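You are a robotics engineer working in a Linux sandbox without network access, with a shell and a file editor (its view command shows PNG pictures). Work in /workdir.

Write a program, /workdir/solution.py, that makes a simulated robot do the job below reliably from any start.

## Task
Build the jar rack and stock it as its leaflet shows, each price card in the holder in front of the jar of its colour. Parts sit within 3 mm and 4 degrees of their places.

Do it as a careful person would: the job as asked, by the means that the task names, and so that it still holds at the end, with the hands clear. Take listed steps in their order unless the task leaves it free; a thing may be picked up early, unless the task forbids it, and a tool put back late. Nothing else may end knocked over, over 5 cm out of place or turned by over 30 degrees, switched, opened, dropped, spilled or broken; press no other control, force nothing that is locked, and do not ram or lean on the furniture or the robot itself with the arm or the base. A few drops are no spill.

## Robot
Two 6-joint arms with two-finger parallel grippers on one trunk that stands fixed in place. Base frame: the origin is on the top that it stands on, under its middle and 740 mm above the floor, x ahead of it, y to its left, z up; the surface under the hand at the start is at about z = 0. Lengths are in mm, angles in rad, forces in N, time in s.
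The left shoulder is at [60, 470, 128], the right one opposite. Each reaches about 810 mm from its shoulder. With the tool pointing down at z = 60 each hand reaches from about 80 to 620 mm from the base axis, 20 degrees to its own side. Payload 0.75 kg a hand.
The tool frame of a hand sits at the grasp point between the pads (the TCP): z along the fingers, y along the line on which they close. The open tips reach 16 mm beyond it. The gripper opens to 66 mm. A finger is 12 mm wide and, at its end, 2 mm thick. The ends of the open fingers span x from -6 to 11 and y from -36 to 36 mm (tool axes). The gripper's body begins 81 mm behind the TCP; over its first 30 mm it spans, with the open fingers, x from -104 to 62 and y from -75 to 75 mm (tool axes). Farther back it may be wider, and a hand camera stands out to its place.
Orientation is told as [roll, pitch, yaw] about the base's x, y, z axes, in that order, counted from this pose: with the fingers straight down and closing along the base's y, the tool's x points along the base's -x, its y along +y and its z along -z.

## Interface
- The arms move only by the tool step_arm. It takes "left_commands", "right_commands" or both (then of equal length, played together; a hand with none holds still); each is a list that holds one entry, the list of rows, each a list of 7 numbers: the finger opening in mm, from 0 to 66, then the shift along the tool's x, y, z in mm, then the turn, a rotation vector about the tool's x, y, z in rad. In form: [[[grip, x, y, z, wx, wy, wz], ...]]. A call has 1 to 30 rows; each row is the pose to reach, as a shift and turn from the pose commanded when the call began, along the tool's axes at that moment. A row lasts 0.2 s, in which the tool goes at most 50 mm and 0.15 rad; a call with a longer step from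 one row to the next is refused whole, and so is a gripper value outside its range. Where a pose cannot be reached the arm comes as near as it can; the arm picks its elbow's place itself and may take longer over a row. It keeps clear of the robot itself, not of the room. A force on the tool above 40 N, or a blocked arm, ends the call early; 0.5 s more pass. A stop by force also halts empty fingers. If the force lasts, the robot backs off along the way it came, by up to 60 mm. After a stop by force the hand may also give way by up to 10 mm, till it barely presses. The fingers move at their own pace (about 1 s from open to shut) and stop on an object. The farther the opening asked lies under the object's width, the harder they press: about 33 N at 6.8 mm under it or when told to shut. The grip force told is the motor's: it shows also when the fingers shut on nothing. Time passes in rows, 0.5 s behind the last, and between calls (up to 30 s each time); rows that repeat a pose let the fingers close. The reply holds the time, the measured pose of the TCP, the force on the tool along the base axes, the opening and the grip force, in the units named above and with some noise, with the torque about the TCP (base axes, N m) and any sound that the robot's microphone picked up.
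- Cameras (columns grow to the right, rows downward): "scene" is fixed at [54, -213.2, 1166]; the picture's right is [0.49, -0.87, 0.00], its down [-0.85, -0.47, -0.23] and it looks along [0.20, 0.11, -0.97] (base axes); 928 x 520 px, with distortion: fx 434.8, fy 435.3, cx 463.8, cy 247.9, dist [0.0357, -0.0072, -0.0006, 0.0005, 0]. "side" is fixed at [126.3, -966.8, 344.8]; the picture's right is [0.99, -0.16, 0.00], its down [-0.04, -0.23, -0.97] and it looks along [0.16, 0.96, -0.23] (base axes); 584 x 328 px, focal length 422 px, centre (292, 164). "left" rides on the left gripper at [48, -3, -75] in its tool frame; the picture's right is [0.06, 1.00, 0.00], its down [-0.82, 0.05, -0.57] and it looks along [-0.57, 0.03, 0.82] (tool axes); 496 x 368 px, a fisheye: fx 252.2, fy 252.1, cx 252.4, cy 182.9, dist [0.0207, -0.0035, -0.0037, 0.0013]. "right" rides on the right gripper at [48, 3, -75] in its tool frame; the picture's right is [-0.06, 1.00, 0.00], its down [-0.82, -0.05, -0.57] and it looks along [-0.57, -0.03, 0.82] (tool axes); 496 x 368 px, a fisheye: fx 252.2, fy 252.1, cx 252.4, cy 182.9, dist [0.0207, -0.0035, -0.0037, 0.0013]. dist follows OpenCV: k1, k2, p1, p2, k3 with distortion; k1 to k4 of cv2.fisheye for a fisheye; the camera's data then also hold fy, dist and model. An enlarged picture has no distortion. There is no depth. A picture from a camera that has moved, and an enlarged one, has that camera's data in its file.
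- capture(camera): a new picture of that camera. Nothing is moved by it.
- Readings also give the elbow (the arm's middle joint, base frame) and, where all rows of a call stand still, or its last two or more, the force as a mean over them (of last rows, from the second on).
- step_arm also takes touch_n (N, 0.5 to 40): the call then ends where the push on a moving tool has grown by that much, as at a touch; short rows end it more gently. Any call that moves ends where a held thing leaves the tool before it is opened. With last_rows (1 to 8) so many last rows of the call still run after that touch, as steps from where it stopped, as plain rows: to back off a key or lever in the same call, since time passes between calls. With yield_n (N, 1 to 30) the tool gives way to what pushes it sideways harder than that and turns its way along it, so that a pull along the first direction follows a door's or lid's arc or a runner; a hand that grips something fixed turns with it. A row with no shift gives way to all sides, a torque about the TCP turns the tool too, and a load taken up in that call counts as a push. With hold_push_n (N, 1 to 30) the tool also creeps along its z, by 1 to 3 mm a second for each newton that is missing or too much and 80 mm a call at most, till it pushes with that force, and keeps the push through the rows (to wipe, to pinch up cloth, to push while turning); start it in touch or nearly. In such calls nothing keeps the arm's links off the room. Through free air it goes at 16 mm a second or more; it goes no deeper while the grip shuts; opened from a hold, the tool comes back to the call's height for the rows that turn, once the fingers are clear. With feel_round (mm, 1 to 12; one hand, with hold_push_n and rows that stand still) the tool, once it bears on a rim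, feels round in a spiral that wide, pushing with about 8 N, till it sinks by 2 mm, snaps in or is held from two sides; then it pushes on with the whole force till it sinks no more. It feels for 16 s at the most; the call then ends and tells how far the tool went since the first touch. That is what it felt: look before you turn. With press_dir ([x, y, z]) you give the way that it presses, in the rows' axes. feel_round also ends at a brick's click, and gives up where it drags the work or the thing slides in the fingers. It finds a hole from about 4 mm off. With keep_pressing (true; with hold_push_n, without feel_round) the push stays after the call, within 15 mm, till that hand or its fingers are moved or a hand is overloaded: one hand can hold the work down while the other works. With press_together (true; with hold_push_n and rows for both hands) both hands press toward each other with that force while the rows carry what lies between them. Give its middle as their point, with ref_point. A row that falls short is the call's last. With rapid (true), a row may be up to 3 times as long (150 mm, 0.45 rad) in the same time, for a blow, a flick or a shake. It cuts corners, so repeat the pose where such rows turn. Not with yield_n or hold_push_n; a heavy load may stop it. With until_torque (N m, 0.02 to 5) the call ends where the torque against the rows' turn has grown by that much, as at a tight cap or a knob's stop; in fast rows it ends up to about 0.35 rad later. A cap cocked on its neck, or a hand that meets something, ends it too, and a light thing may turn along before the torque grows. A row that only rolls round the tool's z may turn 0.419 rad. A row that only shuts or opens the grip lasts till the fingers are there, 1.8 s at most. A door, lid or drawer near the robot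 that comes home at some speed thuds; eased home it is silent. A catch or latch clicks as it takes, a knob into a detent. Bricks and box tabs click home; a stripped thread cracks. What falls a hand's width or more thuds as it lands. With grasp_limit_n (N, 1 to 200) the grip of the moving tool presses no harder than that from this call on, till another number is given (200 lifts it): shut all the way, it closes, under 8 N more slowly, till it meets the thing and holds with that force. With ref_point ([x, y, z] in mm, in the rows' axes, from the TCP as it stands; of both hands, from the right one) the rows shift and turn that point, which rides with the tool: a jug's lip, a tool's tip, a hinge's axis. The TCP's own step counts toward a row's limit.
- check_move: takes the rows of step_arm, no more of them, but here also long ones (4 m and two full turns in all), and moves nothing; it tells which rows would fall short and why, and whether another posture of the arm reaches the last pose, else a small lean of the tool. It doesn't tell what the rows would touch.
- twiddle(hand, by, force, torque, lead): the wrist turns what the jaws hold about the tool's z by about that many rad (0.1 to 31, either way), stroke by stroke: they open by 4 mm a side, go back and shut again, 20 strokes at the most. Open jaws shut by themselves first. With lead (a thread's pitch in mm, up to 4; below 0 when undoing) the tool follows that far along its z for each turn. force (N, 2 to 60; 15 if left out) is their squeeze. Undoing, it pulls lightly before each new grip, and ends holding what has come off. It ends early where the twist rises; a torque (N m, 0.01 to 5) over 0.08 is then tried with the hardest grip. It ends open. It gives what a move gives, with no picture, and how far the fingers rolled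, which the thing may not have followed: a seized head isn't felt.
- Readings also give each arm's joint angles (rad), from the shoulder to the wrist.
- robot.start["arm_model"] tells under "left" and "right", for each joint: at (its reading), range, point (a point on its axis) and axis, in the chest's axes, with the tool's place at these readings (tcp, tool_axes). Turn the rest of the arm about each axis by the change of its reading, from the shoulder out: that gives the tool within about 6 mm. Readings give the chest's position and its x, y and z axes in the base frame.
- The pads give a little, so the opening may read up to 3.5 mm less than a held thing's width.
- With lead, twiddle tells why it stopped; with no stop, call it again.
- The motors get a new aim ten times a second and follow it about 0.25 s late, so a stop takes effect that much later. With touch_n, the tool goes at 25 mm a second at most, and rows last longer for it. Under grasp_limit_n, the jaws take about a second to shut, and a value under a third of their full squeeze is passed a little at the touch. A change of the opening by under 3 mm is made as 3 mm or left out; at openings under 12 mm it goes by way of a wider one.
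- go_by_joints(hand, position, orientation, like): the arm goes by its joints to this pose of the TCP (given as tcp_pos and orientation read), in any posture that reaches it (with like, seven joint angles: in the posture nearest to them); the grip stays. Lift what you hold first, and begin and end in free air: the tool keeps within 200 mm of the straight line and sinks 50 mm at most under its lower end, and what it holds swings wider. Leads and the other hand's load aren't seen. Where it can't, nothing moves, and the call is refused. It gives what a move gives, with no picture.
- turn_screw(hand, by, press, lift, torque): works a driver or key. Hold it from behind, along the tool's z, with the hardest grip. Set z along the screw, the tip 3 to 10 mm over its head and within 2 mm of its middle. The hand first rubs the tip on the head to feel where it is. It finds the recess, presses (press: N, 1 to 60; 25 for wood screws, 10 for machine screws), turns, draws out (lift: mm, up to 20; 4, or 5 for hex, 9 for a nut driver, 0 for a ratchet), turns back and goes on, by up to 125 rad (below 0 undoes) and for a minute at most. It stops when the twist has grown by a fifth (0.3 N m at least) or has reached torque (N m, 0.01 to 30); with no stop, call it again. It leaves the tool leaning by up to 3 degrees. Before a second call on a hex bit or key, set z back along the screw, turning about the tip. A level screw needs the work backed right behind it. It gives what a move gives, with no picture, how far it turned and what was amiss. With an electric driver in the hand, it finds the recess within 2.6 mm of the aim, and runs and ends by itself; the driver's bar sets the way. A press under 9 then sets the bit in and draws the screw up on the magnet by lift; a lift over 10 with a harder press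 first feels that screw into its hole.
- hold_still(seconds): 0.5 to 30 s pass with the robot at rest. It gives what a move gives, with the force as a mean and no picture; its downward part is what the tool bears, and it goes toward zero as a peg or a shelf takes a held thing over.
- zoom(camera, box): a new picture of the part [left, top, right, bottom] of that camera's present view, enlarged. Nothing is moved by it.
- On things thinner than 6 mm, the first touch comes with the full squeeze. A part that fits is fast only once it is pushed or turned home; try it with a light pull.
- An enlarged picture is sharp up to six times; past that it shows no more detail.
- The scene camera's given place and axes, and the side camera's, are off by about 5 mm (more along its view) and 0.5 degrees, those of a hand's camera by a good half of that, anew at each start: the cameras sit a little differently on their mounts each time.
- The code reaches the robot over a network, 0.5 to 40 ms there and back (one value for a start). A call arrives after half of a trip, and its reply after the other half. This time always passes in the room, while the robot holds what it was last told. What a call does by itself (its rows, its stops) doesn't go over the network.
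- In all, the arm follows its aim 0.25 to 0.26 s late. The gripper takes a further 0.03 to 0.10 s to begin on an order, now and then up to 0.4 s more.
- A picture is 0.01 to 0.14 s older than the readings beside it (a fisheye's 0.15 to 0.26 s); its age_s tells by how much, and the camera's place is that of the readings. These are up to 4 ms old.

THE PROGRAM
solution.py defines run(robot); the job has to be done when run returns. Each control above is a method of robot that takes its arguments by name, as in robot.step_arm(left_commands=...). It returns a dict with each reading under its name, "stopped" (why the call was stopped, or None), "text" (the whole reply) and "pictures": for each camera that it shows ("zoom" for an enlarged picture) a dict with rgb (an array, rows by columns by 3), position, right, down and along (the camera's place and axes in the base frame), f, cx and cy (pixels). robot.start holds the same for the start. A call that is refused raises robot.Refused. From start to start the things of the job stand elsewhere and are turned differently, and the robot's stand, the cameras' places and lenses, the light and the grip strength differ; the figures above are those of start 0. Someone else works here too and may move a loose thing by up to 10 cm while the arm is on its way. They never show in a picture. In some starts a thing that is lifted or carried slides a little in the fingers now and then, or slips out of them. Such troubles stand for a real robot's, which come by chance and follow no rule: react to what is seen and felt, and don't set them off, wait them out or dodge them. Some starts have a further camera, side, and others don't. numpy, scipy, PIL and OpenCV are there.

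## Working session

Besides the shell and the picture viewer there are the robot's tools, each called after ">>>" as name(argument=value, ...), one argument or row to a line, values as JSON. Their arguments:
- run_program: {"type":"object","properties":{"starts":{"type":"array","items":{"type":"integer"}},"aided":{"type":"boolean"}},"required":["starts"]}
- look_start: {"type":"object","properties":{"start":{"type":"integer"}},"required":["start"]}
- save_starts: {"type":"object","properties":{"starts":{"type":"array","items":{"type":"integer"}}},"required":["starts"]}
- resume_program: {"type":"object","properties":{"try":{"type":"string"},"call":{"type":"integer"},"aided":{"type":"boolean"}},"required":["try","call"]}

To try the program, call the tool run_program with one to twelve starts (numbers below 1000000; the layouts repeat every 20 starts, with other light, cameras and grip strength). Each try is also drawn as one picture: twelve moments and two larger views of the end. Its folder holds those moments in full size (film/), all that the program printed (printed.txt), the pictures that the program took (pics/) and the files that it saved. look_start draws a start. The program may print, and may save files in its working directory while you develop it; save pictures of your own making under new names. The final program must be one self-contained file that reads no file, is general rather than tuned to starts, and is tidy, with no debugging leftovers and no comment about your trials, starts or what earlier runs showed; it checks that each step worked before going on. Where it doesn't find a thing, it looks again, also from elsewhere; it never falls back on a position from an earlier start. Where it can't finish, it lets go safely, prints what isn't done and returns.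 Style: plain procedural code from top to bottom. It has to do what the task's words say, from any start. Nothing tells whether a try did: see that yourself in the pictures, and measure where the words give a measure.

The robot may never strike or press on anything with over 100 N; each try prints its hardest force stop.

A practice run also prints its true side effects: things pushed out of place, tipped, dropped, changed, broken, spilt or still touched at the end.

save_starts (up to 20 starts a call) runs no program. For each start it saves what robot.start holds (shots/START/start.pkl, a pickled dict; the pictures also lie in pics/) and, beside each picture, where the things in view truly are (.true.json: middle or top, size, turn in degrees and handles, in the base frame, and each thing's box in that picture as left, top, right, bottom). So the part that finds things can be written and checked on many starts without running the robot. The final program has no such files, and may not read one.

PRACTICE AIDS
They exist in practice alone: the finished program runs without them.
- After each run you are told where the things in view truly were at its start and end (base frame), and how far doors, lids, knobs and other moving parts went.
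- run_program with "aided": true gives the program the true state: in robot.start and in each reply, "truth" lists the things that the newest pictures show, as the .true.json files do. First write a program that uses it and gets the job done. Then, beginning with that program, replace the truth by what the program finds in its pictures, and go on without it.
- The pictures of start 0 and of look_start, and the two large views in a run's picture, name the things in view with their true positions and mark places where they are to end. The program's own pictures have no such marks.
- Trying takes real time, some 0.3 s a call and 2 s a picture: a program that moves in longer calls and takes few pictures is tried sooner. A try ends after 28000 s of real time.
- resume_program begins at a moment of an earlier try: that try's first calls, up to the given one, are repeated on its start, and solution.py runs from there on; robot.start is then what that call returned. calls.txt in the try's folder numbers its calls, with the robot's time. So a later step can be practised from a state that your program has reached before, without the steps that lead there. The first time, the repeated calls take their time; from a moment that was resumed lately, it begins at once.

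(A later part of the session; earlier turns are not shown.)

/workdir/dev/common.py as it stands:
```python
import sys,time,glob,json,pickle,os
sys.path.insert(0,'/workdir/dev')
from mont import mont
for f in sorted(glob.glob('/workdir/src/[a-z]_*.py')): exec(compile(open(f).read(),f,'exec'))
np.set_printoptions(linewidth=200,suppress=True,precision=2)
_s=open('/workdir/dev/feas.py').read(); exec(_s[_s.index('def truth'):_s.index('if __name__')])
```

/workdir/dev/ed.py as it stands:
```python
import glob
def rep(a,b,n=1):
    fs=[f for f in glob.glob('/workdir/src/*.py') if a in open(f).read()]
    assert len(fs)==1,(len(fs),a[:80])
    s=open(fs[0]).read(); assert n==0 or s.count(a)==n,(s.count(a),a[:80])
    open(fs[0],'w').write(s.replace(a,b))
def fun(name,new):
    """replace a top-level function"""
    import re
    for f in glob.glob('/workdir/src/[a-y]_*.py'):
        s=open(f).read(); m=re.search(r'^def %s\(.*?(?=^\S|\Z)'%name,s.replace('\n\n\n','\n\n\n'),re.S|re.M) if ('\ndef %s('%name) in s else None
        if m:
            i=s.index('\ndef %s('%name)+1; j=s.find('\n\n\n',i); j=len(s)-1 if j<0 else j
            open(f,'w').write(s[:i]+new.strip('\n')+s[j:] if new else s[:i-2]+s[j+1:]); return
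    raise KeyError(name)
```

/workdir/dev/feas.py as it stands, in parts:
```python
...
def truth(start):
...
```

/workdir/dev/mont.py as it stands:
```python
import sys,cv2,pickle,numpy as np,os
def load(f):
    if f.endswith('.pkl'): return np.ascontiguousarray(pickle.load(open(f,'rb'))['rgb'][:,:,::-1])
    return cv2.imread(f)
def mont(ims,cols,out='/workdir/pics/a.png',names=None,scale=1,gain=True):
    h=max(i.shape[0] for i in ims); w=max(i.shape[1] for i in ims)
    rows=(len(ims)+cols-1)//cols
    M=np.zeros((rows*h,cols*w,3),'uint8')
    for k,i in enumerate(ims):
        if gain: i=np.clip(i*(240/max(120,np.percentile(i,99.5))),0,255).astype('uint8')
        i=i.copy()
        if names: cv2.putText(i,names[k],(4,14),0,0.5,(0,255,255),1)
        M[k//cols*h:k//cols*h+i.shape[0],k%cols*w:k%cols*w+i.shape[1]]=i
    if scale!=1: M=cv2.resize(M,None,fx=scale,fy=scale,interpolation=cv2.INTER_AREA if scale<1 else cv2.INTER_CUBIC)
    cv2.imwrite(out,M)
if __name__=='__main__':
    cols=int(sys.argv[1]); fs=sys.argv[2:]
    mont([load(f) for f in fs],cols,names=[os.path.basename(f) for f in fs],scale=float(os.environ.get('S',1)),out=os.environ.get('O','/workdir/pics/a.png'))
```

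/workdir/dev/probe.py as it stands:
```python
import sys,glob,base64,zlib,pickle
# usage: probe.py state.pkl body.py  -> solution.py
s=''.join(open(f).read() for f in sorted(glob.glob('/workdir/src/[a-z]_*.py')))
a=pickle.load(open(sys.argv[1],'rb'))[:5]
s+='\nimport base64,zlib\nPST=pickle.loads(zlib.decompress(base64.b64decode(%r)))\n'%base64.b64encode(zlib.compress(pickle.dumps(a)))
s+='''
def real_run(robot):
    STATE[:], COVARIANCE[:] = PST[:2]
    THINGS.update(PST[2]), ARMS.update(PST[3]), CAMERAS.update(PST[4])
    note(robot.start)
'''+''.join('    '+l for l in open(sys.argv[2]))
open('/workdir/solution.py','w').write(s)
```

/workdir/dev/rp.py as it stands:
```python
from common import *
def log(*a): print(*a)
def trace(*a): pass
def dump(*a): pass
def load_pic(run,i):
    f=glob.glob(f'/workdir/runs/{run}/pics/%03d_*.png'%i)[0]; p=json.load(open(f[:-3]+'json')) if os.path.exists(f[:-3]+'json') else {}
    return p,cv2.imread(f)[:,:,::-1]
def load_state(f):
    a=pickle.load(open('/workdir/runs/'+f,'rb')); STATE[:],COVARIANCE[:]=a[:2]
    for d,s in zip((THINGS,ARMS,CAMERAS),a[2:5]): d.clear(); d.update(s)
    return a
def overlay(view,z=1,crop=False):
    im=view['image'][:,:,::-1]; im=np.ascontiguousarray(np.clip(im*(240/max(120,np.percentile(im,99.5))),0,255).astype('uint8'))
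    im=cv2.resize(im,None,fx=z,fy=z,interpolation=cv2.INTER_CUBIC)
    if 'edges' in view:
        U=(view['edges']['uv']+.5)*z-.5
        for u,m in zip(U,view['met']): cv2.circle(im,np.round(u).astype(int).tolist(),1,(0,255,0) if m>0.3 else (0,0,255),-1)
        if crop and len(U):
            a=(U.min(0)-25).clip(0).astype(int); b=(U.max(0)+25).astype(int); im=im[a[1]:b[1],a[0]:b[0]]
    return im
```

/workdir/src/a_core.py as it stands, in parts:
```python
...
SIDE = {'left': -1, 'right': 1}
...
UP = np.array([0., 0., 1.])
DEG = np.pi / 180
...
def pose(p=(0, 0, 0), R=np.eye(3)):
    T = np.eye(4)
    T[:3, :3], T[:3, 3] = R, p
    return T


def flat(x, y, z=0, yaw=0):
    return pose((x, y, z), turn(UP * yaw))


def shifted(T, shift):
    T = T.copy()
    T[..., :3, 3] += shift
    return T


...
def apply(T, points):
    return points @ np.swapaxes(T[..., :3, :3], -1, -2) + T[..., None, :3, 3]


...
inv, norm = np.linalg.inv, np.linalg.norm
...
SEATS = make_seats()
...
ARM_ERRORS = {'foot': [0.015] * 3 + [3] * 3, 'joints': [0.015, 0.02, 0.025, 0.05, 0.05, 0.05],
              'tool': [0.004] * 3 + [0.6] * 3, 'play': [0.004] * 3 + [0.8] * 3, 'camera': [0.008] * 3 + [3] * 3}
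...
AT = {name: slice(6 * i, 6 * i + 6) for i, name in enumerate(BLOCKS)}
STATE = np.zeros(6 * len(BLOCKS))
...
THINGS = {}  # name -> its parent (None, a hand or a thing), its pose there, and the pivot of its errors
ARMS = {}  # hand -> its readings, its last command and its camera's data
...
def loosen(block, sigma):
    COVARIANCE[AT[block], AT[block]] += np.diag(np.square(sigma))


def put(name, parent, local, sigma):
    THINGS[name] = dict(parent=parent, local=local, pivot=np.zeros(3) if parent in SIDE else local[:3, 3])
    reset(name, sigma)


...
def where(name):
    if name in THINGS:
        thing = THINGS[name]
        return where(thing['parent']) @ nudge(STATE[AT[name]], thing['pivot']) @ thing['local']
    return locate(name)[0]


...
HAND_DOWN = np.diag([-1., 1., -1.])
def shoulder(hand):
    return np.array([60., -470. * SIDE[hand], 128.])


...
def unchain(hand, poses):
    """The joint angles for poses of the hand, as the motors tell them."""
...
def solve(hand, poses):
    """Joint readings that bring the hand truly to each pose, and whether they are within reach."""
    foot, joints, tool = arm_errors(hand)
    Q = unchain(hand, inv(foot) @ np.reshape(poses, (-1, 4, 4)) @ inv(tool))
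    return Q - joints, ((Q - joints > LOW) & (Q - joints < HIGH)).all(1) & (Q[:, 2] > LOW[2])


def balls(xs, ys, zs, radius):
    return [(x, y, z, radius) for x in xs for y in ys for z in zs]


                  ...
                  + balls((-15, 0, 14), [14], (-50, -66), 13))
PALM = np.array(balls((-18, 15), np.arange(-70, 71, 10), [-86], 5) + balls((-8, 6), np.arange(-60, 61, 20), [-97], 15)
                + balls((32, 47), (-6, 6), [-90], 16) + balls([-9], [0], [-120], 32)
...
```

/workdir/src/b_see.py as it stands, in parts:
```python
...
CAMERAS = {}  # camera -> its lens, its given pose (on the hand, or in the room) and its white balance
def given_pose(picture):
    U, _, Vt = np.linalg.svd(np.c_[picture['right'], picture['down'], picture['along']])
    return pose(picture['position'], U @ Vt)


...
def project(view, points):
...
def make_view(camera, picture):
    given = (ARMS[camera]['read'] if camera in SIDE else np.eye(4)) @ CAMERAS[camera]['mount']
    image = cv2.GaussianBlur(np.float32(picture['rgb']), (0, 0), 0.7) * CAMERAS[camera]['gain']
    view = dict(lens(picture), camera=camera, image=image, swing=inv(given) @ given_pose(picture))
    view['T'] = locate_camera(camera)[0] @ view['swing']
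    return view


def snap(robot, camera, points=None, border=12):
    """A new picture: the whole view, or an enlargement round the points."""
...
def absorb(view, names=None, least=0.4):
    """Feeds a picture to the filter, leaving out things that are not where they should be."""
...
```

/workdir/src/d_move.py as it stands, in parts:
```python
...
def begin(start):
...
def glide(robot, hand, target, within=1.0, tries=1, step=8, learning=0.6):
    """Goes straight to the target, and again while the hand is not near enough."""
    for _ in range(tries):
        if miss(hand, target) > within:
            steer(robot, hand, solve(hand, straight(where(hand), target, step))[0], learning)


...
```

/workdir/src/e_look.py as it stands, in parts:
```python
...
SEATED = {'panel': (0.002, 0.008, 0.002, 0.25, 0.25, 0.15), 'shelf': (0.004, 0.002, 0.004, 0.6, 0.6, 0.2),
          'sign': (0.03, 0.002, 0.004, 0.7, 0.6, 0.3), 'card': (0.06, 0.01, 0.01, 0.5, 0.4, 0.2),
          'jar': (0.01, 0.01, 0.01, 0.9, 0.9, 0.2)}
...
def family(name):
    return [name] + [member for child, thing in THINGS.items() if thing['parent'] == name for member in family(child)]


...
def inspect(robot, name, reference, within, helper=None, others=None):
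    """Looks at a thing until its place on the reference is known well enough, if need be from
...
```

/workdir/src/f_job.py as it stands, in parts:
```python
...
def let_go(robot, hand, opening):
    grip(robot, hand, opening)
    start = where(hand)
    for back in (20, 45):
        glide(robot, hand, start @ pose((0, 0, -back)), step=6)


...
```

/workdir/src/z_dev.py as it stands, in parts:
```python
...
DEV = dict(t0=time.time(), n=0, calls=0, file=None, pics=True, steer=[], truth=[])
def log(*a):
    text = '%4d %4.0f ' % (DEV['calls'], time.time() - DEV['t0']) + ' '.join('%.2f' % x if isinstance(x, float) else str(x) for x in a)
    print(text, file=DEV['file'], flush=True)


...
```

View /workdir/pics/a.png

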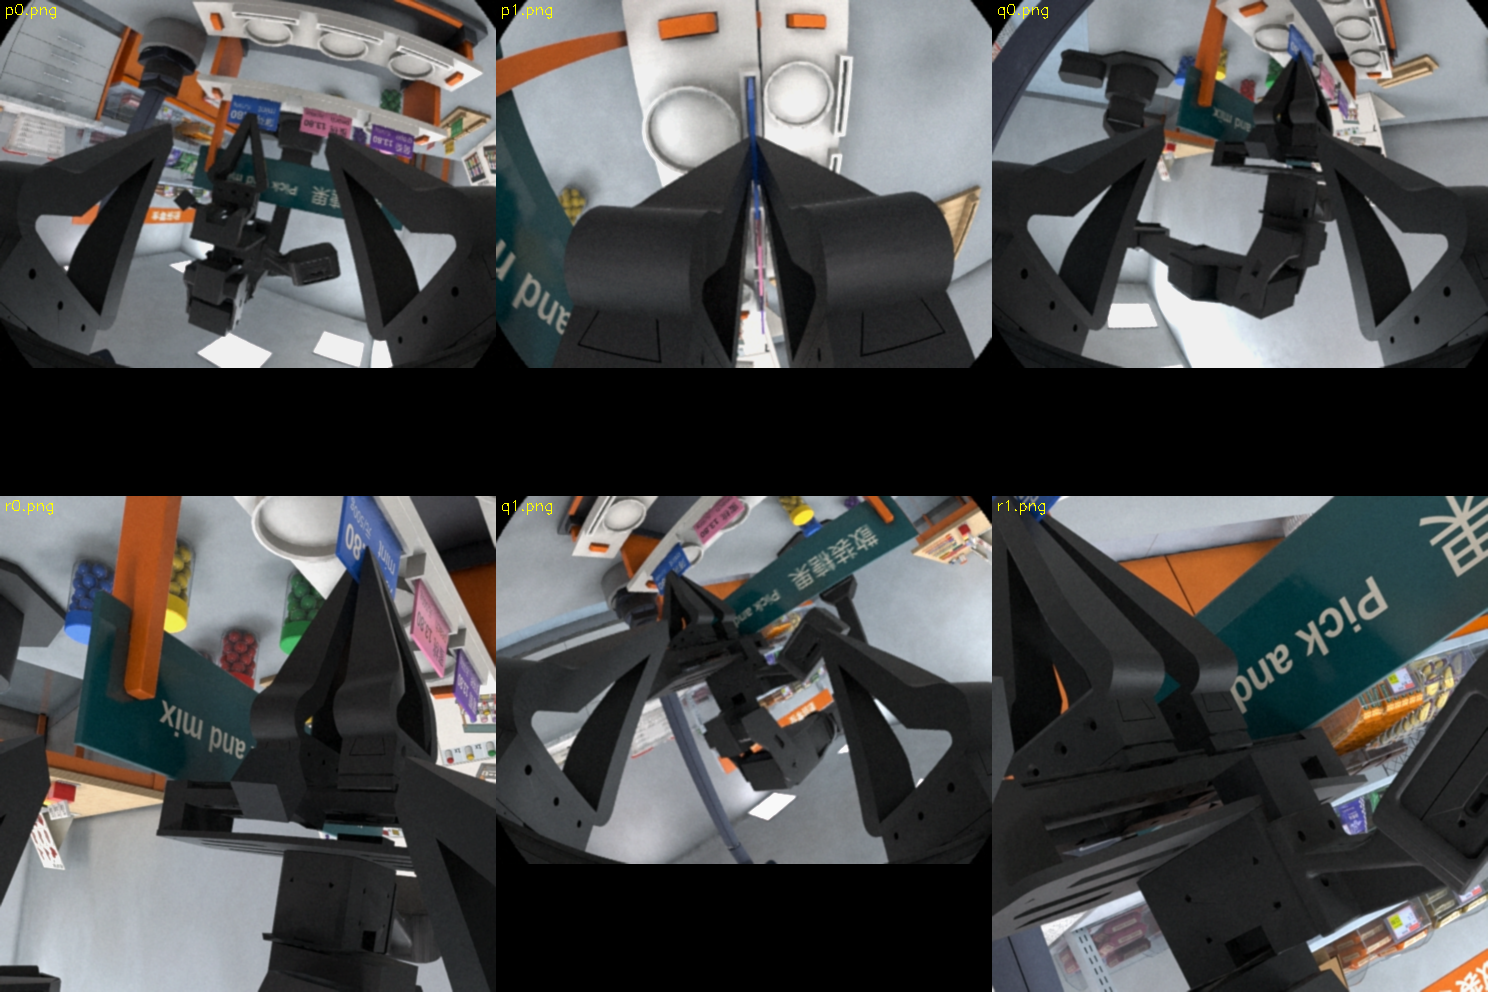

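```bash
cd /workdir; python3 - <<'E'
import sys; sys.path.insert(0,'/workdir/dev')
from rp import *
t=pickle.load(open('runs/020_start2/truth.pkl','rb'))
last={}
for c,n,tr in t:
    for x in tr:
        if x['name'] in('purple price card','pink price card'):
            v=(x['tilt'],x['foot_top_z'])
            if last.get(x['name'])!=v: print(c,x['name'],v,x['centre']); last[x['name']]=v
for s,nm in (('s092.pkl','purple card'),('s108.pkl','pink card')):
  for k in range(88,112):
    a=load_state('020_start2/s%03d.pkl'%k)
    if THINGS[nm]['parent']=='right': print(k,nm,(inv(where(nm))@where('right'))[:3,3])
E
ls runs/021_start2/pics
```

```text
259 purple price card (4, [8.0, 42.0]) [473.0, -322.0, 25.0]
259 pink price card (4, [8.0, 42.0]) [430.0, -315.0, 25.0]
274 purple price card (1, [8.0, 42.0]) [473.0, -322.0, 25.0]
275 purple price card (0, [27.0, 61.0]) [473.0, -323.0, 44.0]
276 purple price card (0, [62.0, 96.0]) [473.0, -323.0, 79.0]
277 purple price card (22, [252.0, 291.0]) [361.0, -32.0, 271.0]
278 purple price card (0, [152.0, 187.0]) [311.0, -44.0, 170.0]
281 purple price card (0, [151.0, 185.0]) [310.0, -45.0, 168.0]
285 purple price card (1, [122.0, 157.0]) [313.0, -46.0, 140.0]
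289 purple price card (1, [119.0, 154.0]) [313.0, -46.0, 137.0]
290 purple price card (0, [122.0, 156.0]) [312.0, -45.0, 139.0]
291 purple price card (1, [115.0, 149.0]) [313.0, -44.0, 132.0]
292 purple price card (1, [110.0, 144.0]) [314.0, -44.0, 127.0]
293 purple price card (1, [110.0, 145.0]) [314.0, -44.0, 128.0]
294 purple price card (1, [111.0, 145.0]) [314.0, -44.0, 128.0]
295 purple price card (0, [110.0, 144.0]) [314.0, -44.0, 127.0]
316 pink price card (4, [27.0, 61.0]) [431.0, -315.0, 44.0]
317 pink price card (4, [61.0, 95.0]) [431.0, -316.0, 78.0]
318 pink price card (4, [63.0, 97.0]) [433.0, -316.0, 80.0]
319 pink price card (4, [64.0, 98.0]) [433.0, -316.0, 81.0]
320 pink price card (3, [207.0, 241.0]) [260.0, -25.0, 224.0]
321 pink price card (1, [152.0, 186.0]) [244.0, -16.0, 169.0]
324 pink price card (1, [126.0, 161.0]) [247.0, -16.0, 143.0]
327 pink price card (1, [123.0, 158.0]) [247.0, -17.0, 140.0]
328 pink price card (1, [114.0, 149.0]) [247.0, -17.0, 131.0]
329 pink price card (1, [112.0, 147.0]) [247.0, -17.0, 129.0]
330 pink price card (2, [112.0, 147.0]) [247.0, -17.0, 130.0]
332 pink price card (2, [110.0, 144.0]) [247.0, -16.0, 127.0]
383 pink price card (3, [110.0, 144.0]) [246.0, -16.0, 127.0]
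453 pink price card (4, [110.0, 144.0]) [246.0, -14.0, 127.0]
455 pink price card (3, [110.0, 144.0]) [247.0, -14.0, 127.0]
461 pink price card (4, [110.0, 144.0]) [247.0, -14.0, 127.0]
475 pink price card (3, [110.0, 144.0]) [247.0, -14.0, 127.0]
476 pink price card (4, [110.0, 144.0]) [247.0, -14.0, 127.0]
482 pink price card (0, [110.0, 144.0]) [247.0, -16.0, 127.0]
494 purple price card (3, [110.0, 144.0]) [313.0, -44.0, 127.0]
494 pink price card (4, [110.0, 144.0]) [247.0, -16.0, 127.0]
502 purple price card (4, [110.0, 144.0]) [314.0, -44.0, 127.0]
504 purple price card (3, [110.0, 144.0]) [314.0, -43.0, 127.0]
90 purple card [ 0.3   0.   38.63]
91 purple card [ 0.57  0.13 38.62]
92 purple card [ 0.59  0.13 38.62]
93 purple card [-0.52  0.12 39.37]
94 purple card [-0.51  0.12 39.35]
95 purple card [-0.52  0.12 39.66]
96 purple card [-0.09  0.15 40.2 ]
107 pink card [ 0.83 -0.   39.36]
108 pink card [ 0.87  0.11 39.43]
109 pink card [ 0.71  0.11 40.55]
110 pink card [ 0.87  0.17 40.61]
409_left.json
409_left.png
410_right.json
410_right.png
413_left.json
413_left.png
414_zoom.json
414_zoom.png
417_left.json
417_left.png
418_zoom.json
418_zoom.png
```

```bash
cd /workdir; cat > /tmp/o.py <<'E'
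import sys; sys.path.insert(0,'/workdir/dev')
from rp import *
ims=[]
for a,b in ((413,414),(417,418),(409,409)):
    load_state('021_start2/end.pkl')
    p,rgb=load_pic('021_start2',a); rd=given_pose(p)@inv(CAMERAS['left']['mount'])
    ARMS['left'].update(read=rd,q=unchain('left',rd)[0]); loosen('left play',ARM_ERRORS['play'])
    p['rgb']=rgb; v=make_view('left',p); absorb(v,family('base'))
    p,rgb=load_pic('021_start2',b); p['rgb']=rgb
    v=make_view('left',p); print(absorb(v,family('base')))
    v['image']=(v['image']/255)**0.5*255
    z=2.5
    im=overlay(v,z)
    H=where('right')
    def line(P,c):
        U=project(v,apply(H,np.linspace(P[0],P[1],20))); cv2.polylines(im,[np.int32((U+.5)*z-.5)],False,c,1)
    for zz,c in ((-81,(0,255,255)),(-72,(255,0,255))):
        for x in (-23,20): line([(x,-75,zz),(x,75,zz)],c)
        for y in (-75,75): line([(-23,y,zz),(20,y,zz)],c)
    line([(-6,0,16),(11,0,16)],(255,255,0)); line([(0,0,16),(0,0,-81)],(255,255,0))
    cv2.imwrite('/tmp/o%d.png'%b,im)
E
python3 /tmp/o.py; cp /tmp/o414.png pics/a.png
```

```text
   0    0    pic 1 left f252 base 0.65/38 panel1 0.93/27 panel2 0.73/6 sign 0.86/28 shelf1 0.74/46 shelf2 0.83/25 purplecard 0.28/6 pinkcard 0.68/9
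   0    0    pic 2 left f555 base 0.70/8 panel1 0.92/43 panel2 0.64/3 sign 0.75/42 shelf1 0.81/45 shelf2 0.94/5 purplecard 0.70/9 pinkcard 0.52/16
{'base': (np.float64(0.695872971344829), np.float64(8.399999999999999)), 'panel 1': (np.float64(0.9219868808217213), np.float64(43.0)), 'panel 2': (np.float64(0.6428345450758964), np.float64(3.2)), 'sign': (np.float64(0.7471345171547165), np.float64(42.0)), 'shelf 1': (np.float64(0.8077383056928467), np.float64(44.60000000000001)), 'shelf 2': (np.float64(0.9403706700060257), np.float64(5.2)), 'purple card': (np.float64(0.702917057458867), np.float64(9.0)), 'pink card': (np.float64(0.520487684556151), np.float64(15.8))}
   0    0    pic 3 left f252 base 0.82/24 panel1 0.80/12 panel2 0.93/3 sign 0.79/97 shelf1 0.80/62 shelf2 0.86/30 pinkcard 0.74/21
   0    0    pic 4 left f821 sign 0.58/68
{'base': (np.float64(0.0), np.float64(0.0)), 'panel 1': (np.float64(0.0), np.float64(0.0)), 'panel 2': (np.float64(0.0), np.float64(0.0)), 'sign': (np.float64(0.5811654691899271), np.float64(68.2)), 'shelf 1': (np.float64(0.46744543866564897), np.float64(2.0)), 'shelf 2': (np.float64(0.0), np.float64(0.0)), 'purple card': (np.float64(0.0), np.float64(0.0)), 'pink card': (np.float64(0.0), np.float64(0.0))}
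   0    0    pic 5 left f252 base 0.82/65 panel1 0.86/25 panel2 0.75/14 sign 0.83/35 shelf1 0.61/97 shelf2 0.90/87 purplecard 0.69/17 pinkcard 0.85/14
   0    0    pic 6 left f252 base 0.79/65 panel1 0.86/25 panel2 0.68/14 sign 0.80/35 shelf1 0.60/97 shelf2 0.90/87 purplecard 0.70/17 pinkcard 0.85/14
{'base': (np.float64(0.7922888895546076), np.float64(65.2)), 'panel 1': (np.float64(0.8580656332771633), np.float64(25.0)), 'panel 2': (np.float64(0.68322893739019), np.float64(13.8)), 'sign': (np.float64(0.7987042835673548), np.float64(35.0)), 'shelf 1': (np.float64(0.600321359470577), np.float64(97.4)), 'shelf 2': (np.float64(0.8992238115128632), np.float64(86.80000000000001)), 'purple card': (np.float64(0.6965248314549135), np.float64(17.0)), 'pink card': (np.float64(0.8548016767454161), np.float64(14.0))}
```

View /workdir/pics/a.png

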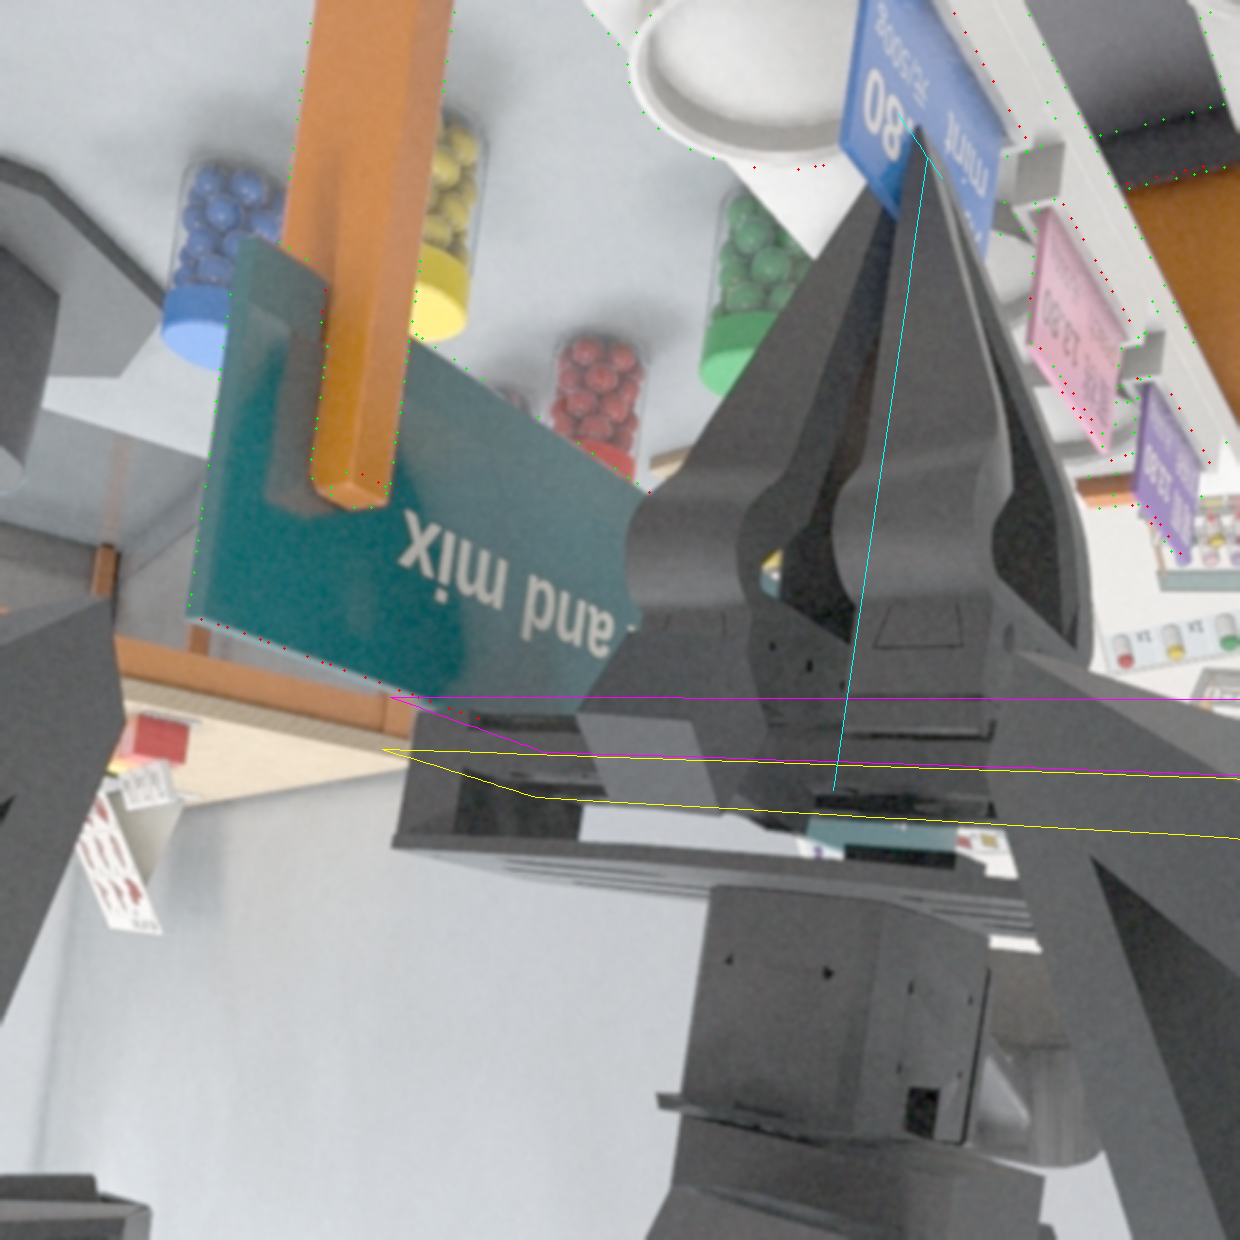

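```bash
cd /workdir; PYTHONPATH=dev python3 - <<'E'
from ed import *
rep('''PALM = np.array(balls((-18, 15), np.arange(-70, 71, 10), [-86], 5) + balls((-8, 6), np.arange(-60, 61, 20), [-97], 15)''',
'''PALM = np.array(balls((-18, 15), np.arange(-70, 71, 10), [-77], 5) + balls((-8, 6), np.arange(-60, 61, 20), [-88], 15)''')
E
cat > /tmp/b.py <<'E'
def save(n,v): cv2.imwrite(n+'.png',np.clip(v['image'][:,:,::-1]*1.1,0,255).astype('uint8'))
def tl(n): log(n,[x['tilt'] for x in DEV['truth'][-1][2] if x['name']=='pink price card'])
hand='right'
hold=inv(where('blue card'))@where(hand)
seat=where('base')@SEATS[4][5][1]
glide(robot,hand,seat@pose((0,0,100))@hold,2,2)
glide(robot,hand,seat@pose((0,0,16))@hold,1,3)
inspect(robot,'blue card','base',0.5)
hold=inv(where('blue card'))@where(hand); seat=where('base')@SEATS[4][5][1]
glide(robot,hand,seat@pose((0,0,13))@hold,0.6,4)
glide(robot,hand,seat@pose((0,0,5))@hold,0.6,1,3)
log((inv(seat)@where('blue card'))[:3,3])
put('blue card','base',SEATS[4][5][1],SEATED['card'])
let_go(robot,hand,17)
inspect(robot,'blue card','base',0.5); log(STATE[AT['blue card']][:3]/DEG,STATE[AT['blue card']][3:])
C=where('base')@SEATS[4][1][1]
hold=pose((-12,0,45),hold[:3,:3].round())
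glide(robot,hand,shifted(where(hand),UP*60),2,1)
glide(robot,hand,C@pose((0,0,25))@hold,1,3)
for i,s in enumerate((-1,1,-1,1)):
    loosen('pink card',SEATED['card'])
    inspect(robot,'pink card','base',0.5)
    C=where('base')@SEATS[4][1][1]
    glide(robot,hand,C@hold,0.7,3)
    glide(robot,hand,C@pose((0,s*11,0))@hold,0.7,2,3)
    robot.capture(camera='right'); tl('pushed')
    glide(robot,hand,C@hold,0.7,2)
    v=snap(robot,hand,apply(C,np.array([[22,-6,8],[30,6,8],[10,-6,34],[25,6,34.]])),2); save('z%d'%i,v); tl('rest')
    loosen('pink card',SEATED['card'])
    inspect(robot,'pink card','base',0.5); log(STATE[AT['pink card']][:3]/DEG,STATE[AT['pink card']][3:])
glide(robot,hand,C@pose((0,0,45))@hold,1,1)
E
python3 dev/probe.py runs/020_start2/end.pkl /tmp/b.py; tail -2 runs/020_start2/calls.txt
```

```text
509 698.2 s step_arm
510 700.5 s step_arm
```

>>> resume_program(
  try="020_start2",
  call=510,
  aided=true,
)

```text
start 2: the program ran to its end; ended at 749 s after 71 calls; force stops 0; side effects: none; picture: runs/022_start2/film.png
truly, at the start (base frame, mm): jar rack base middle [245.0, -20.0, 15.0], turned 157.0 degrees; stepped side panel middle [526.0, 247.0, 104.0], turned -97.0 degrees; stepped side panel middle [517.0, 178.0, 104.0], turned -97.0 degrees; jar shelf middle [326.0, 360.0, 9.0], turned 83.0 degrees; jar shelf middle [581.0, 339.0, 9.0], turned -3.0 degrees; rack sign middle [472.0, -17.0, 36.0], turned -80.0 degrees; red sweet jar middle [320.0, -335.0, 30.0], turned -95.0 degrees; red price card middle [419.0, -382.0, 25.0], turned -100.0 degrees; yellow sweet jar middle [198.0, -248.0, 30.0], turned -125.0 degrees; yellow price card middle [461.0, -389.0, 25.0], turned -100.0 degrees; green sweet jar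 middle [307.0, -202.0, 30.0], turned -110.0 degrees; green price card middle [442.0, -248.0, 25.0], turned -100.0 degrees; purple sweet jar middle [235.0, -433.0, 30.0], turned -71.0 degrees; purple price card middle [473.0, -322.0, 25.0], turned -100.0 degrees; pink sweet jar middle [312.0, -416.0, 30.0], turned -145.0 degrees; pink price card middle [430.0, -315.0, 25.0], turned -100.0 degrees
truly, at the end (base frame, mm): jar rack base middle [245.0, -20.0, 15.0], turned 157.0 degrees; stepped side panel middle [132.0, 27.0, 108.0], turned 157.0 degrees; stepped side panel middle [357.0, -67.0, 108.0], turned 157.0 degrees; jar shelf middle [261.0, 20.0, 57.0], turned 157.0 degrees; jar shelf middle [236.0, -39.0, 111.0], turned 157.0 degrees; rack sign middle [220.0, -78.0, 197.0], turned 157.0 degrees; red sweet jar middle [320.0, -335.0, 30.0], turned -95.0 degrees; red price card middle [415.0, -382.0, 25.0], turned -99.0 degrees; yellow sweet jar middle [198.0, -248.0, 30.0], turned -125.0 degrees; yellow price card middle [463.0, -390.0, 25.0], turned -99.0 degrees; green sweet jar middle [307.0, -202.0, 30.0], turned -110.0 degrees; green price card middle [439.0, -248.0, 25.0], turned -99.0 degrees; purple sweet jar middle [235.0, -433.0, 30.0], turned -71.0 degrees; purple price card middle [312.0, -45.0, 127.0], turned 157.0 degrees; pink sweet jar middle [312.0, -416.0, 30.0], turned -145.0 degrees; pink price card middle [246.0, -18.0, 127.0], turned 157.0 degrees
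```

```bash
cd /workdir/runs/022_start2; grep -v " pic " log.txt | cut -c1-150; S=1.4 python3 ../../dev/mont.py 2 z0.png z1.png z2.png z3.png
```

```text
   6  194 inspect blue card [0.3, 87.4] [0.2 0.3 0.2]
  11  199 [0.7 0.2 6.1]
  17  206 inspect blue card [0.4, 92.0] [0.3 0.4 0.2]
  17  206 [-0.9 -0.6  0.3] [-0.9  0.   0.1]
  22  212 inspect pink card [0.8, 97.0] [0.2 0.5 0.2]
  26  217 pushed [5]
  29  219 rest [5]
  32  222 inspect pink card [0.8, 83.8] [0.2 0.5 0.2]
  32  222 [7.  0.1 0.7] [0.2 0.3 1. ]
  35  225 inspect pink card [0.8, 81.8] [0.2 0.6 0.2]
  39  229 pushed [8]
  42  231 rest [5]
  45  234 inspect pink card [0.8, 83.6] [0.2 0.6 0.2]
  45  234 [-1.9  0.5  0.1] [-0.1  0.4  1.1]
  48  237 inspect pink card [0.8, 95.6] [0.2 0.5 0.2]
  52  241 pushed [5]
  55  244 rest [5]
  58  247 inspect pink card [0.8, 83.8] [0.2 0.6 0.2]
  58  247 [5.2 0.6 0.3] [ 0.  -0.2  1.2]
  61  249 inspect pink card [0.8, 83.0] [0.2 0.6 0.2]
  64  253 pushed [8]
  67  256 rest [5]
  70  259 inspect pink card [0.8, 94.2] [0.2 0.7 0.2]
  70  259 [-1.8  0.7  0.5] [-0.1  0.4  1.3]
  71  261 END
```

View /workdir/pics/a.png

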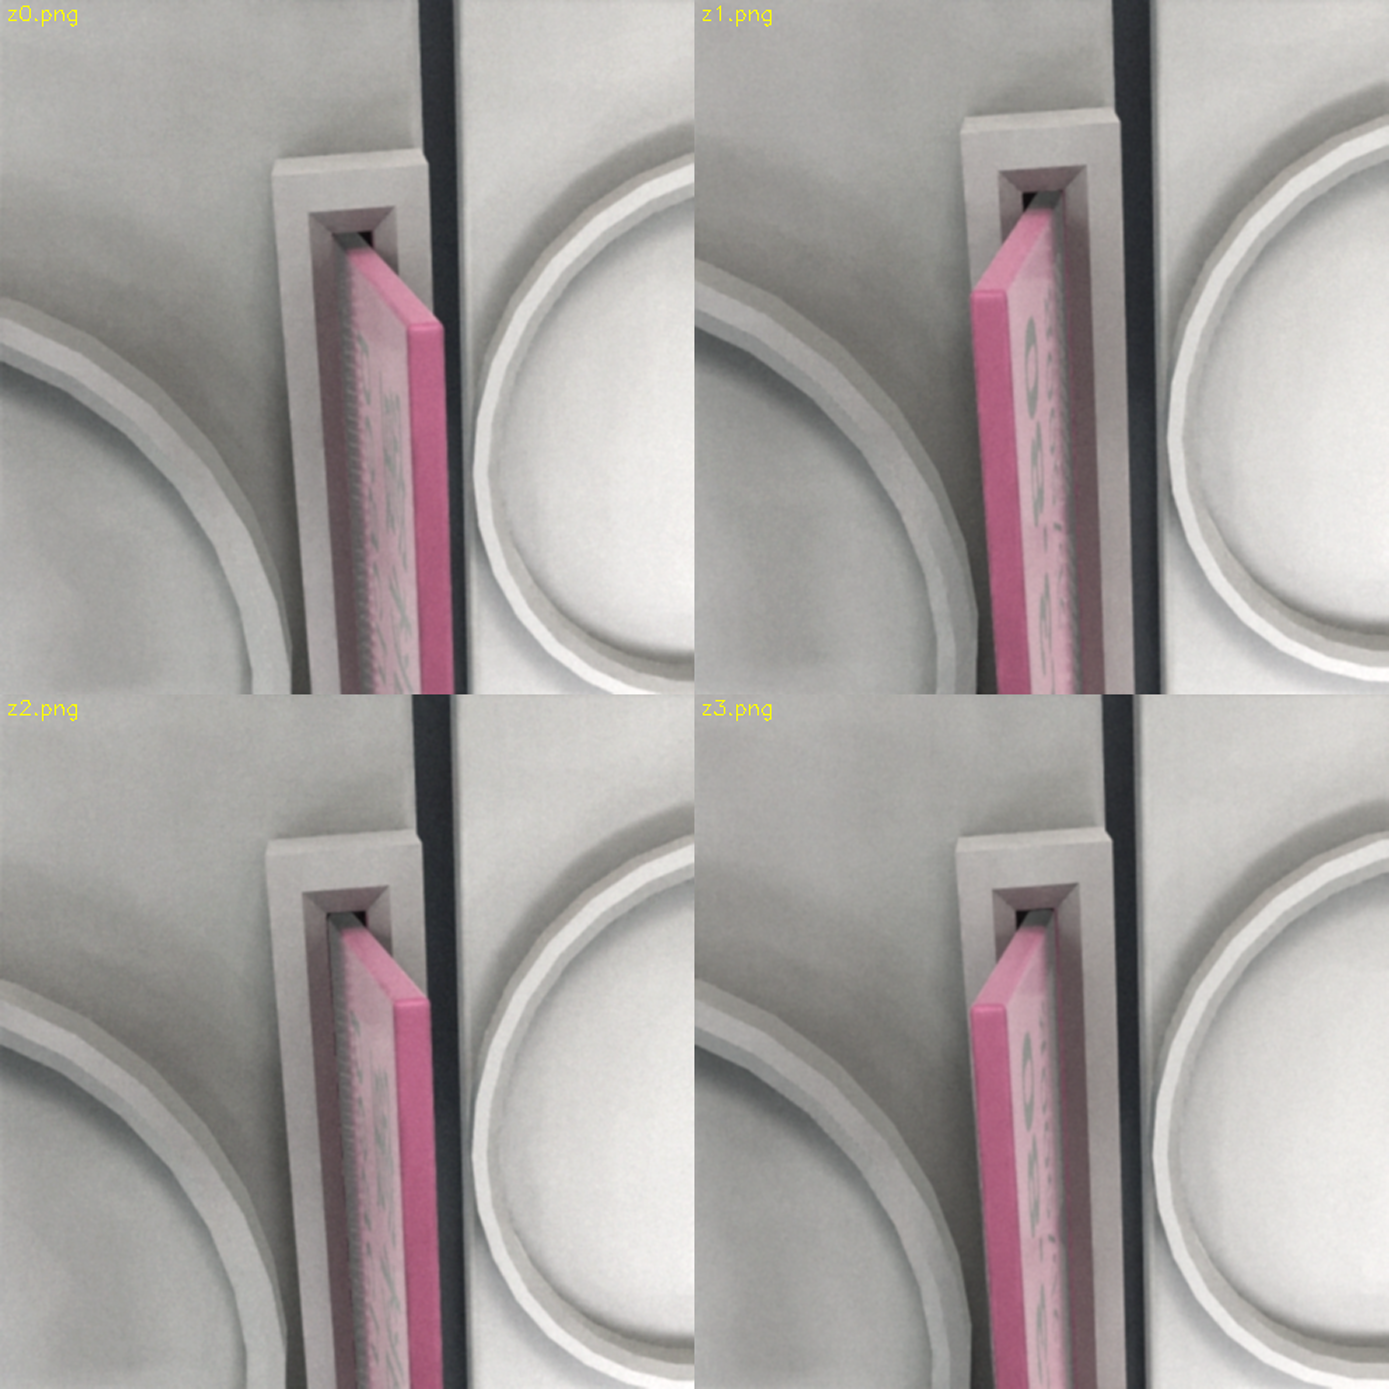

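```bash
cd /workdir; cat dev/feas.py; cat > /tmp/f.py <<'E'
import sys; sys.path.insert(0,'/workdir/dev')
from common import *
for n in range(20):
    st=pickle.load(open(f'/workdir/shots/{n}/start.pkl','rb')); begin(st)
    tr=json.load(open(glob.glob(f'/workdir/shots/{n}/pics/*scene*.true.json')[0])); tr=tr if isinstance(tr,list) else tr.get('things',tr)
    b=[x for x in tr if 'base' in x['name']]
    if not b: print(n,'no base'); continue
    b=b[0]; print(n,b['centre'],b['yaw'],end=' | ')
    for x in (-72,0,72):
        p=apply(flat(*b['centre'][:2],0,b['yaw']*DEG),np.array([[x,-4,0.]]))[0]
        print('%3.0f/%3.0f'%tuple(norm((p-shoulder(h))[:2]) for h in SIDE),end=' ')
    print()
for r in range(520,620,10):
    print(r,[solve('left',pose(shoulder('left')*[1,1,0]+[r,0,z],HAND_DOWN))[0][0,2].round(2) for z in (157,170,180,196)])
E
python3 /tmp/f.py
```

```text
import sys,time,glob,json
exec(open('/workdir/src/a_core.py').read()+open('/workdir/src/c_plan.py').read())
np.set_printoptions(linewidth=200,suppress=True,precision=1)
def truth(start):
    T={}
    for f in sorted(glob.glob(f'/workdir/shots/{start}/pics/*.true.json')):
        for t in json.load(open(f))['things']: T[(t['name'],tuple(t['centre']))]=t
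    out={}
    for t in T.values():
        n=t['name']; w=n.split()
        k='base' if 'base' in n else 'panel' if 'panel' in n else 'shelf' if 'shelf' in n else 'sign' if 'sign' in n else w[0]+(' jar' if 'jar' in n else ' card')
        if k in('panel','shelf'): k+=' 2' if k+' 1' in out else ' 1'
        out[k]=flat(*t['centre'][:2],t['foot_top_z'][0],t['yaw']*DEG)
    mid=lambda a,b:pose((out[a][:3,3]+out[b][:3,3])/2*[1,1,0],out[a][:3,:3])
    out['panel stand']=mid('panel 1','panel 2'); out['sign stand']=mid('sign','sign'); out['card stand']=mid('pink card','purple card')
    out['blue card']=out['card stand']@flat(-68,21,8)
    return out
if __name__=='__main__':
  print({k:len(v[0]) for k,v in GRIPS.items()},{k:len(S['hull']) for k,S in SHAPES.items()})
  for s in range(20):
    THINGS.clear(); t0=time.time()
    for n,T in truth(s).items(): put(n,None,T,[1]*6)
    line=''; used=set()
    for step in SEATS:
        for names,local in step:
            seat=where('base')@local; res=[]
            for n in names:
                if n in used: continue
                G,c=GRIPS[kind(n)]
                tk={h:take_cost(h,n,where(n),G) if n in THINGS else np.zeros(len(G)) for h in SIDE}; st={h:seat_cost(h,n,seat,G)[0] for h in SIDE}
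                res.append((min((c+tk[h]+st[h]).min() for h in SIDE),min((c+tk[h]).min()+(c+st[OTHER[h]]).min() for h in SIDE),min((c+tk[h]).min() for h in SIDE),n))
            d,ho,tk,n=min(res)
            used.add(n); put(n,'base',local,[1]*6)
            line+=' %s%s'%(kind(n)[:2],'%.0f'%d if d<8 else '[%.0f/%.0f/%.0f]'%(d,ho,tk))
    print(s,line,'%.0fs'%(time.time()-t0),flush=True)
0 [227.0, 83.0, 15.0] 167.0 | 465/591 418/582 380/581 
1 [257.0, -76.0, 15.0] -174.0 | 598/486 577/444 564/410 
2 [245.0, -20.0, 15.0] 157.0 | 573/495 521/491 474/497 
3 [238.0, -155.0, 15.0] -170.0 | 657/414 646/365 642/324 
4 [303.0, -20.0, 15.0] 49.0 | 582/440 551/511 527/581 
5 [317.0, -7.0, 15.0] 88.0 | 607/469 544/531 483/596 
6 [194.0, -120.0, 15.0] -75.0 | 533/433 605/372 677/317 
7 [229.0, -33.0, 15.0] 112.0 | 602/422 530/471 459/526 
8 [223.0, -2.0, 15.0] -168.0 | 509/540 495/499 492/466 
9 [254.0, -64.0, 15.0] 129.0 | 635/428 567/454 499/489 
10 [204.0, -25.0, 15.0] 96.0 | 587/405 516/469 446/536 
11 [202.0, -193.0, 15.0] 5.0 | 677/276 682/308 695/352 
12 [213.0, -208.0, 15.0] 144.0 | 748/309 692/307 640/323 
13 [351.0, -10.0, 15.0] -89.0 | 498/604 559/542 623/483 
14 [337.0, -30.0, 15.0] -90.0 | 508/580 570/518 634/458 
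15 [311.0, -136.0, 15.0] 6.0 | 643/369 660/415 684/467 
16 [258.0, -41.0, 15.0] -177.0 | 571/513 544/476 526/447 
17 [304.0, -48.0, 15.0] -174.0 | 597/536 569/491 549/452 
18 [226.0, -27.0, 15.0] 61.0 | 578/401 527/473 482/544 
19 [208.0, -196.0, 15.0] 166.0 | 714/340 679/315 650/306 
520 [np.float64(0.91), np.float64(0.86), np.float64(0.81), np.float64(0.73)]
530 [np.float64(0.82), np.float64(0.75), np.float64(0.7), np.float64(0.6)]
540 [np.float64(0.71), np.float64(0.63), np.float64(0.56), np.float64(0.4)]
550 [np.float64(0.57), np.float64(0.46), np.float64(0.31), np.float64(0.2)]
560 [np.float64(0.31), np.float64(0.2), np.float64(0.2), np.float64(0.2)]
570 [np.float64(0.2), np.float64(0.2), np.float64(0.2), np.float64(0.2)]
580 [np.float64(0.2), np.float64(0.2), np.float64(0.2), np.float64(0.2)]
590 [np.float64(0.2), np.float64(0.2), np.float64(0.2), np.float64(0.2)]
600 [np.float64(0.2), np.float64(0.2), np.float64(0.2), np.float64(0.2)]
610 [np.float64(0.2), np.float64(0.2), np.float64(0.2), np.float64(0.2)]
```

```bash
cd /workdir; grep -v " pic " runs/019_start6/log.txt | awk '$1>=90' | cut -c1-150 | head -40;  grep " pic " runs/019_start6/log.txt | awk '$1>=108' | cut -c1-150 | head -14
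```

```text
  92  210 inspect panel 2 [0.9, 87.0] [0.2 0.2 0.1]
  92  210 seated panel 2 0.92 87.00 [-0.  -0.3 -0. ] [-0.   0.1  0. ]
  93  211 CHECKPOINT
  94  213 plan panel 1 7.02 left
  99  224 inspect panel 1 [0.9, 127.0] [0.8 0.6 0.6]
 102  227 inspect panel 1 [0.9, 123.2] [0.7 0.6 0.6]
 104  229 at grip panel 1 [0.3 0.2 0.1] [-0.1  0.   1.6]
 111  248 inspect panel 1 [0.7, 107.0] [0.7 0.4 0.6]
 112  254 SETBACK no free way for the right hand approach
 117  264 inspect panel 1 [0.8, 99.2] [0.7 0.5 0.6]
 118  270 SETBACK no free way for the right hand approach
 123  281 inspect panel 1 [0.8, 102.0] [0.7 0.5 0.6]
 124  287 SETBACK no free way for the right hand approach
 131  321 inspect panel 1 [0.9, 116.0] [0.7 0.5 0.6]
 132  325 SETBACK no free way for the right hand approach
 132  325 Traceback (most recent call last):
  File "solution.py", line 1617, in run
    real_run(Counted(robot))
    ~~~~~~~~^^^^^^^^^^^^^^^^
  File "solution.py", line 1537, in run
    raise Setback('gave up')
<run_path>.Setback: gave up
 132  325 END
 110  247    pic 33 left f244 base 0.85/19 panelst 0.00/4 panel1 0.74/71 panel2 0.89/4 cardst 0.64/13 signst 0.89/33 sign 0.78/30 shelf1 0.84/30
 111  248    pic 34 scene f2820 base 0.91/99 panelst 0.75/50 panel1 0.76/36 panel2 0.88/15 signst 0.81/86 sign 0.79/108
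 113  259    pic 35 scene f470 base 0.70/81 panelst 0.68/23 panel2 0.87/11 cardst 0.45/24 signst 0.59/22 sign 0.37/51 shelf1 0.82/41 shelf2 0.82/73 pi
 114  260    pic 36 scene f1572 base 0.83/289 panelst 0.70/27 panel1 0.76/13 panel2 0.92/40 signst 0.60/42 sign 0.75/37 shelf1 0.88/72 shelf2 0.94/61 
 116  263    pic 37 left f244 base 0.77/143 panelst 0.83/12 panel1 0.83/70 panel2 0.69/26 signst 0.46/19 sign 0.81/21 shelf2 0.72/22
 117  264    pic 38 scene f2814 base 0.87/290 panel1 0.87/29 panel2 0.89/32 signst 0.74/43 yellowjar 0.82/25
 119  274    pic 39 scene f470 base 0.72/79 panelst 0.74/45 panel2 0.91/13 cardst 0.45/24 signst 0.50/14 sign 0.45/30 shelf1 0.70/10 shelf2 0.81/61 pi
 120  275    pic 40 scene f1571 base 0.82/284 panelst 0.86/60 panel1 0.87/9 panel2 0.93/38 signst 0.54/28 shelf2 0.94/61 yellowjar 0.90/5
 122  280    pic 41 left f249 base 0.60/43 panelst 0.64/43 panel1 0.84/72 panel2 0.94/7 shelf1 0.90/10 shelf2 0.73/27
 123  281    pic 42 scene f2814 base 0.93/56 panelst 0.94/30 panel1 0.86/30 panel2 0.85/13 signst 0.83/77 sign 0.83/119
 125  294    pic 43 scene f470 base 0.69/80 panelst 0.77/16 panel2 0.91/13 cardst 0.44/24 signst 0.56/22 sign 0.37/60 shelf1 0.83/43 shelf2 0.81/73 pi
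 126  295    pic 44 scene f1572 base 0.83/289 panel1 0.47/7 panel2 0.92/40 signst 0.61/42 sign 0.86/49 shelf1 0.86/67 shelf2 0.94/61 yellowjar 0.90/5
 130  320    pic 45 left f200 base 0.49/49 panelst 0.72/57 panel1 0.83/64 panel2 0.87/29 signst 0.44/7 sign 0.88/14 shelf1 0.65/11 shelf2 0.91/5
 131  321    pic 46 scene f2188 base 0.86/146 panelst 0.84/157 panel1 0.88/52 panel2 0.91/59 signst 0.63/27 sign 0.92/43 shelf1 0.87/118
```

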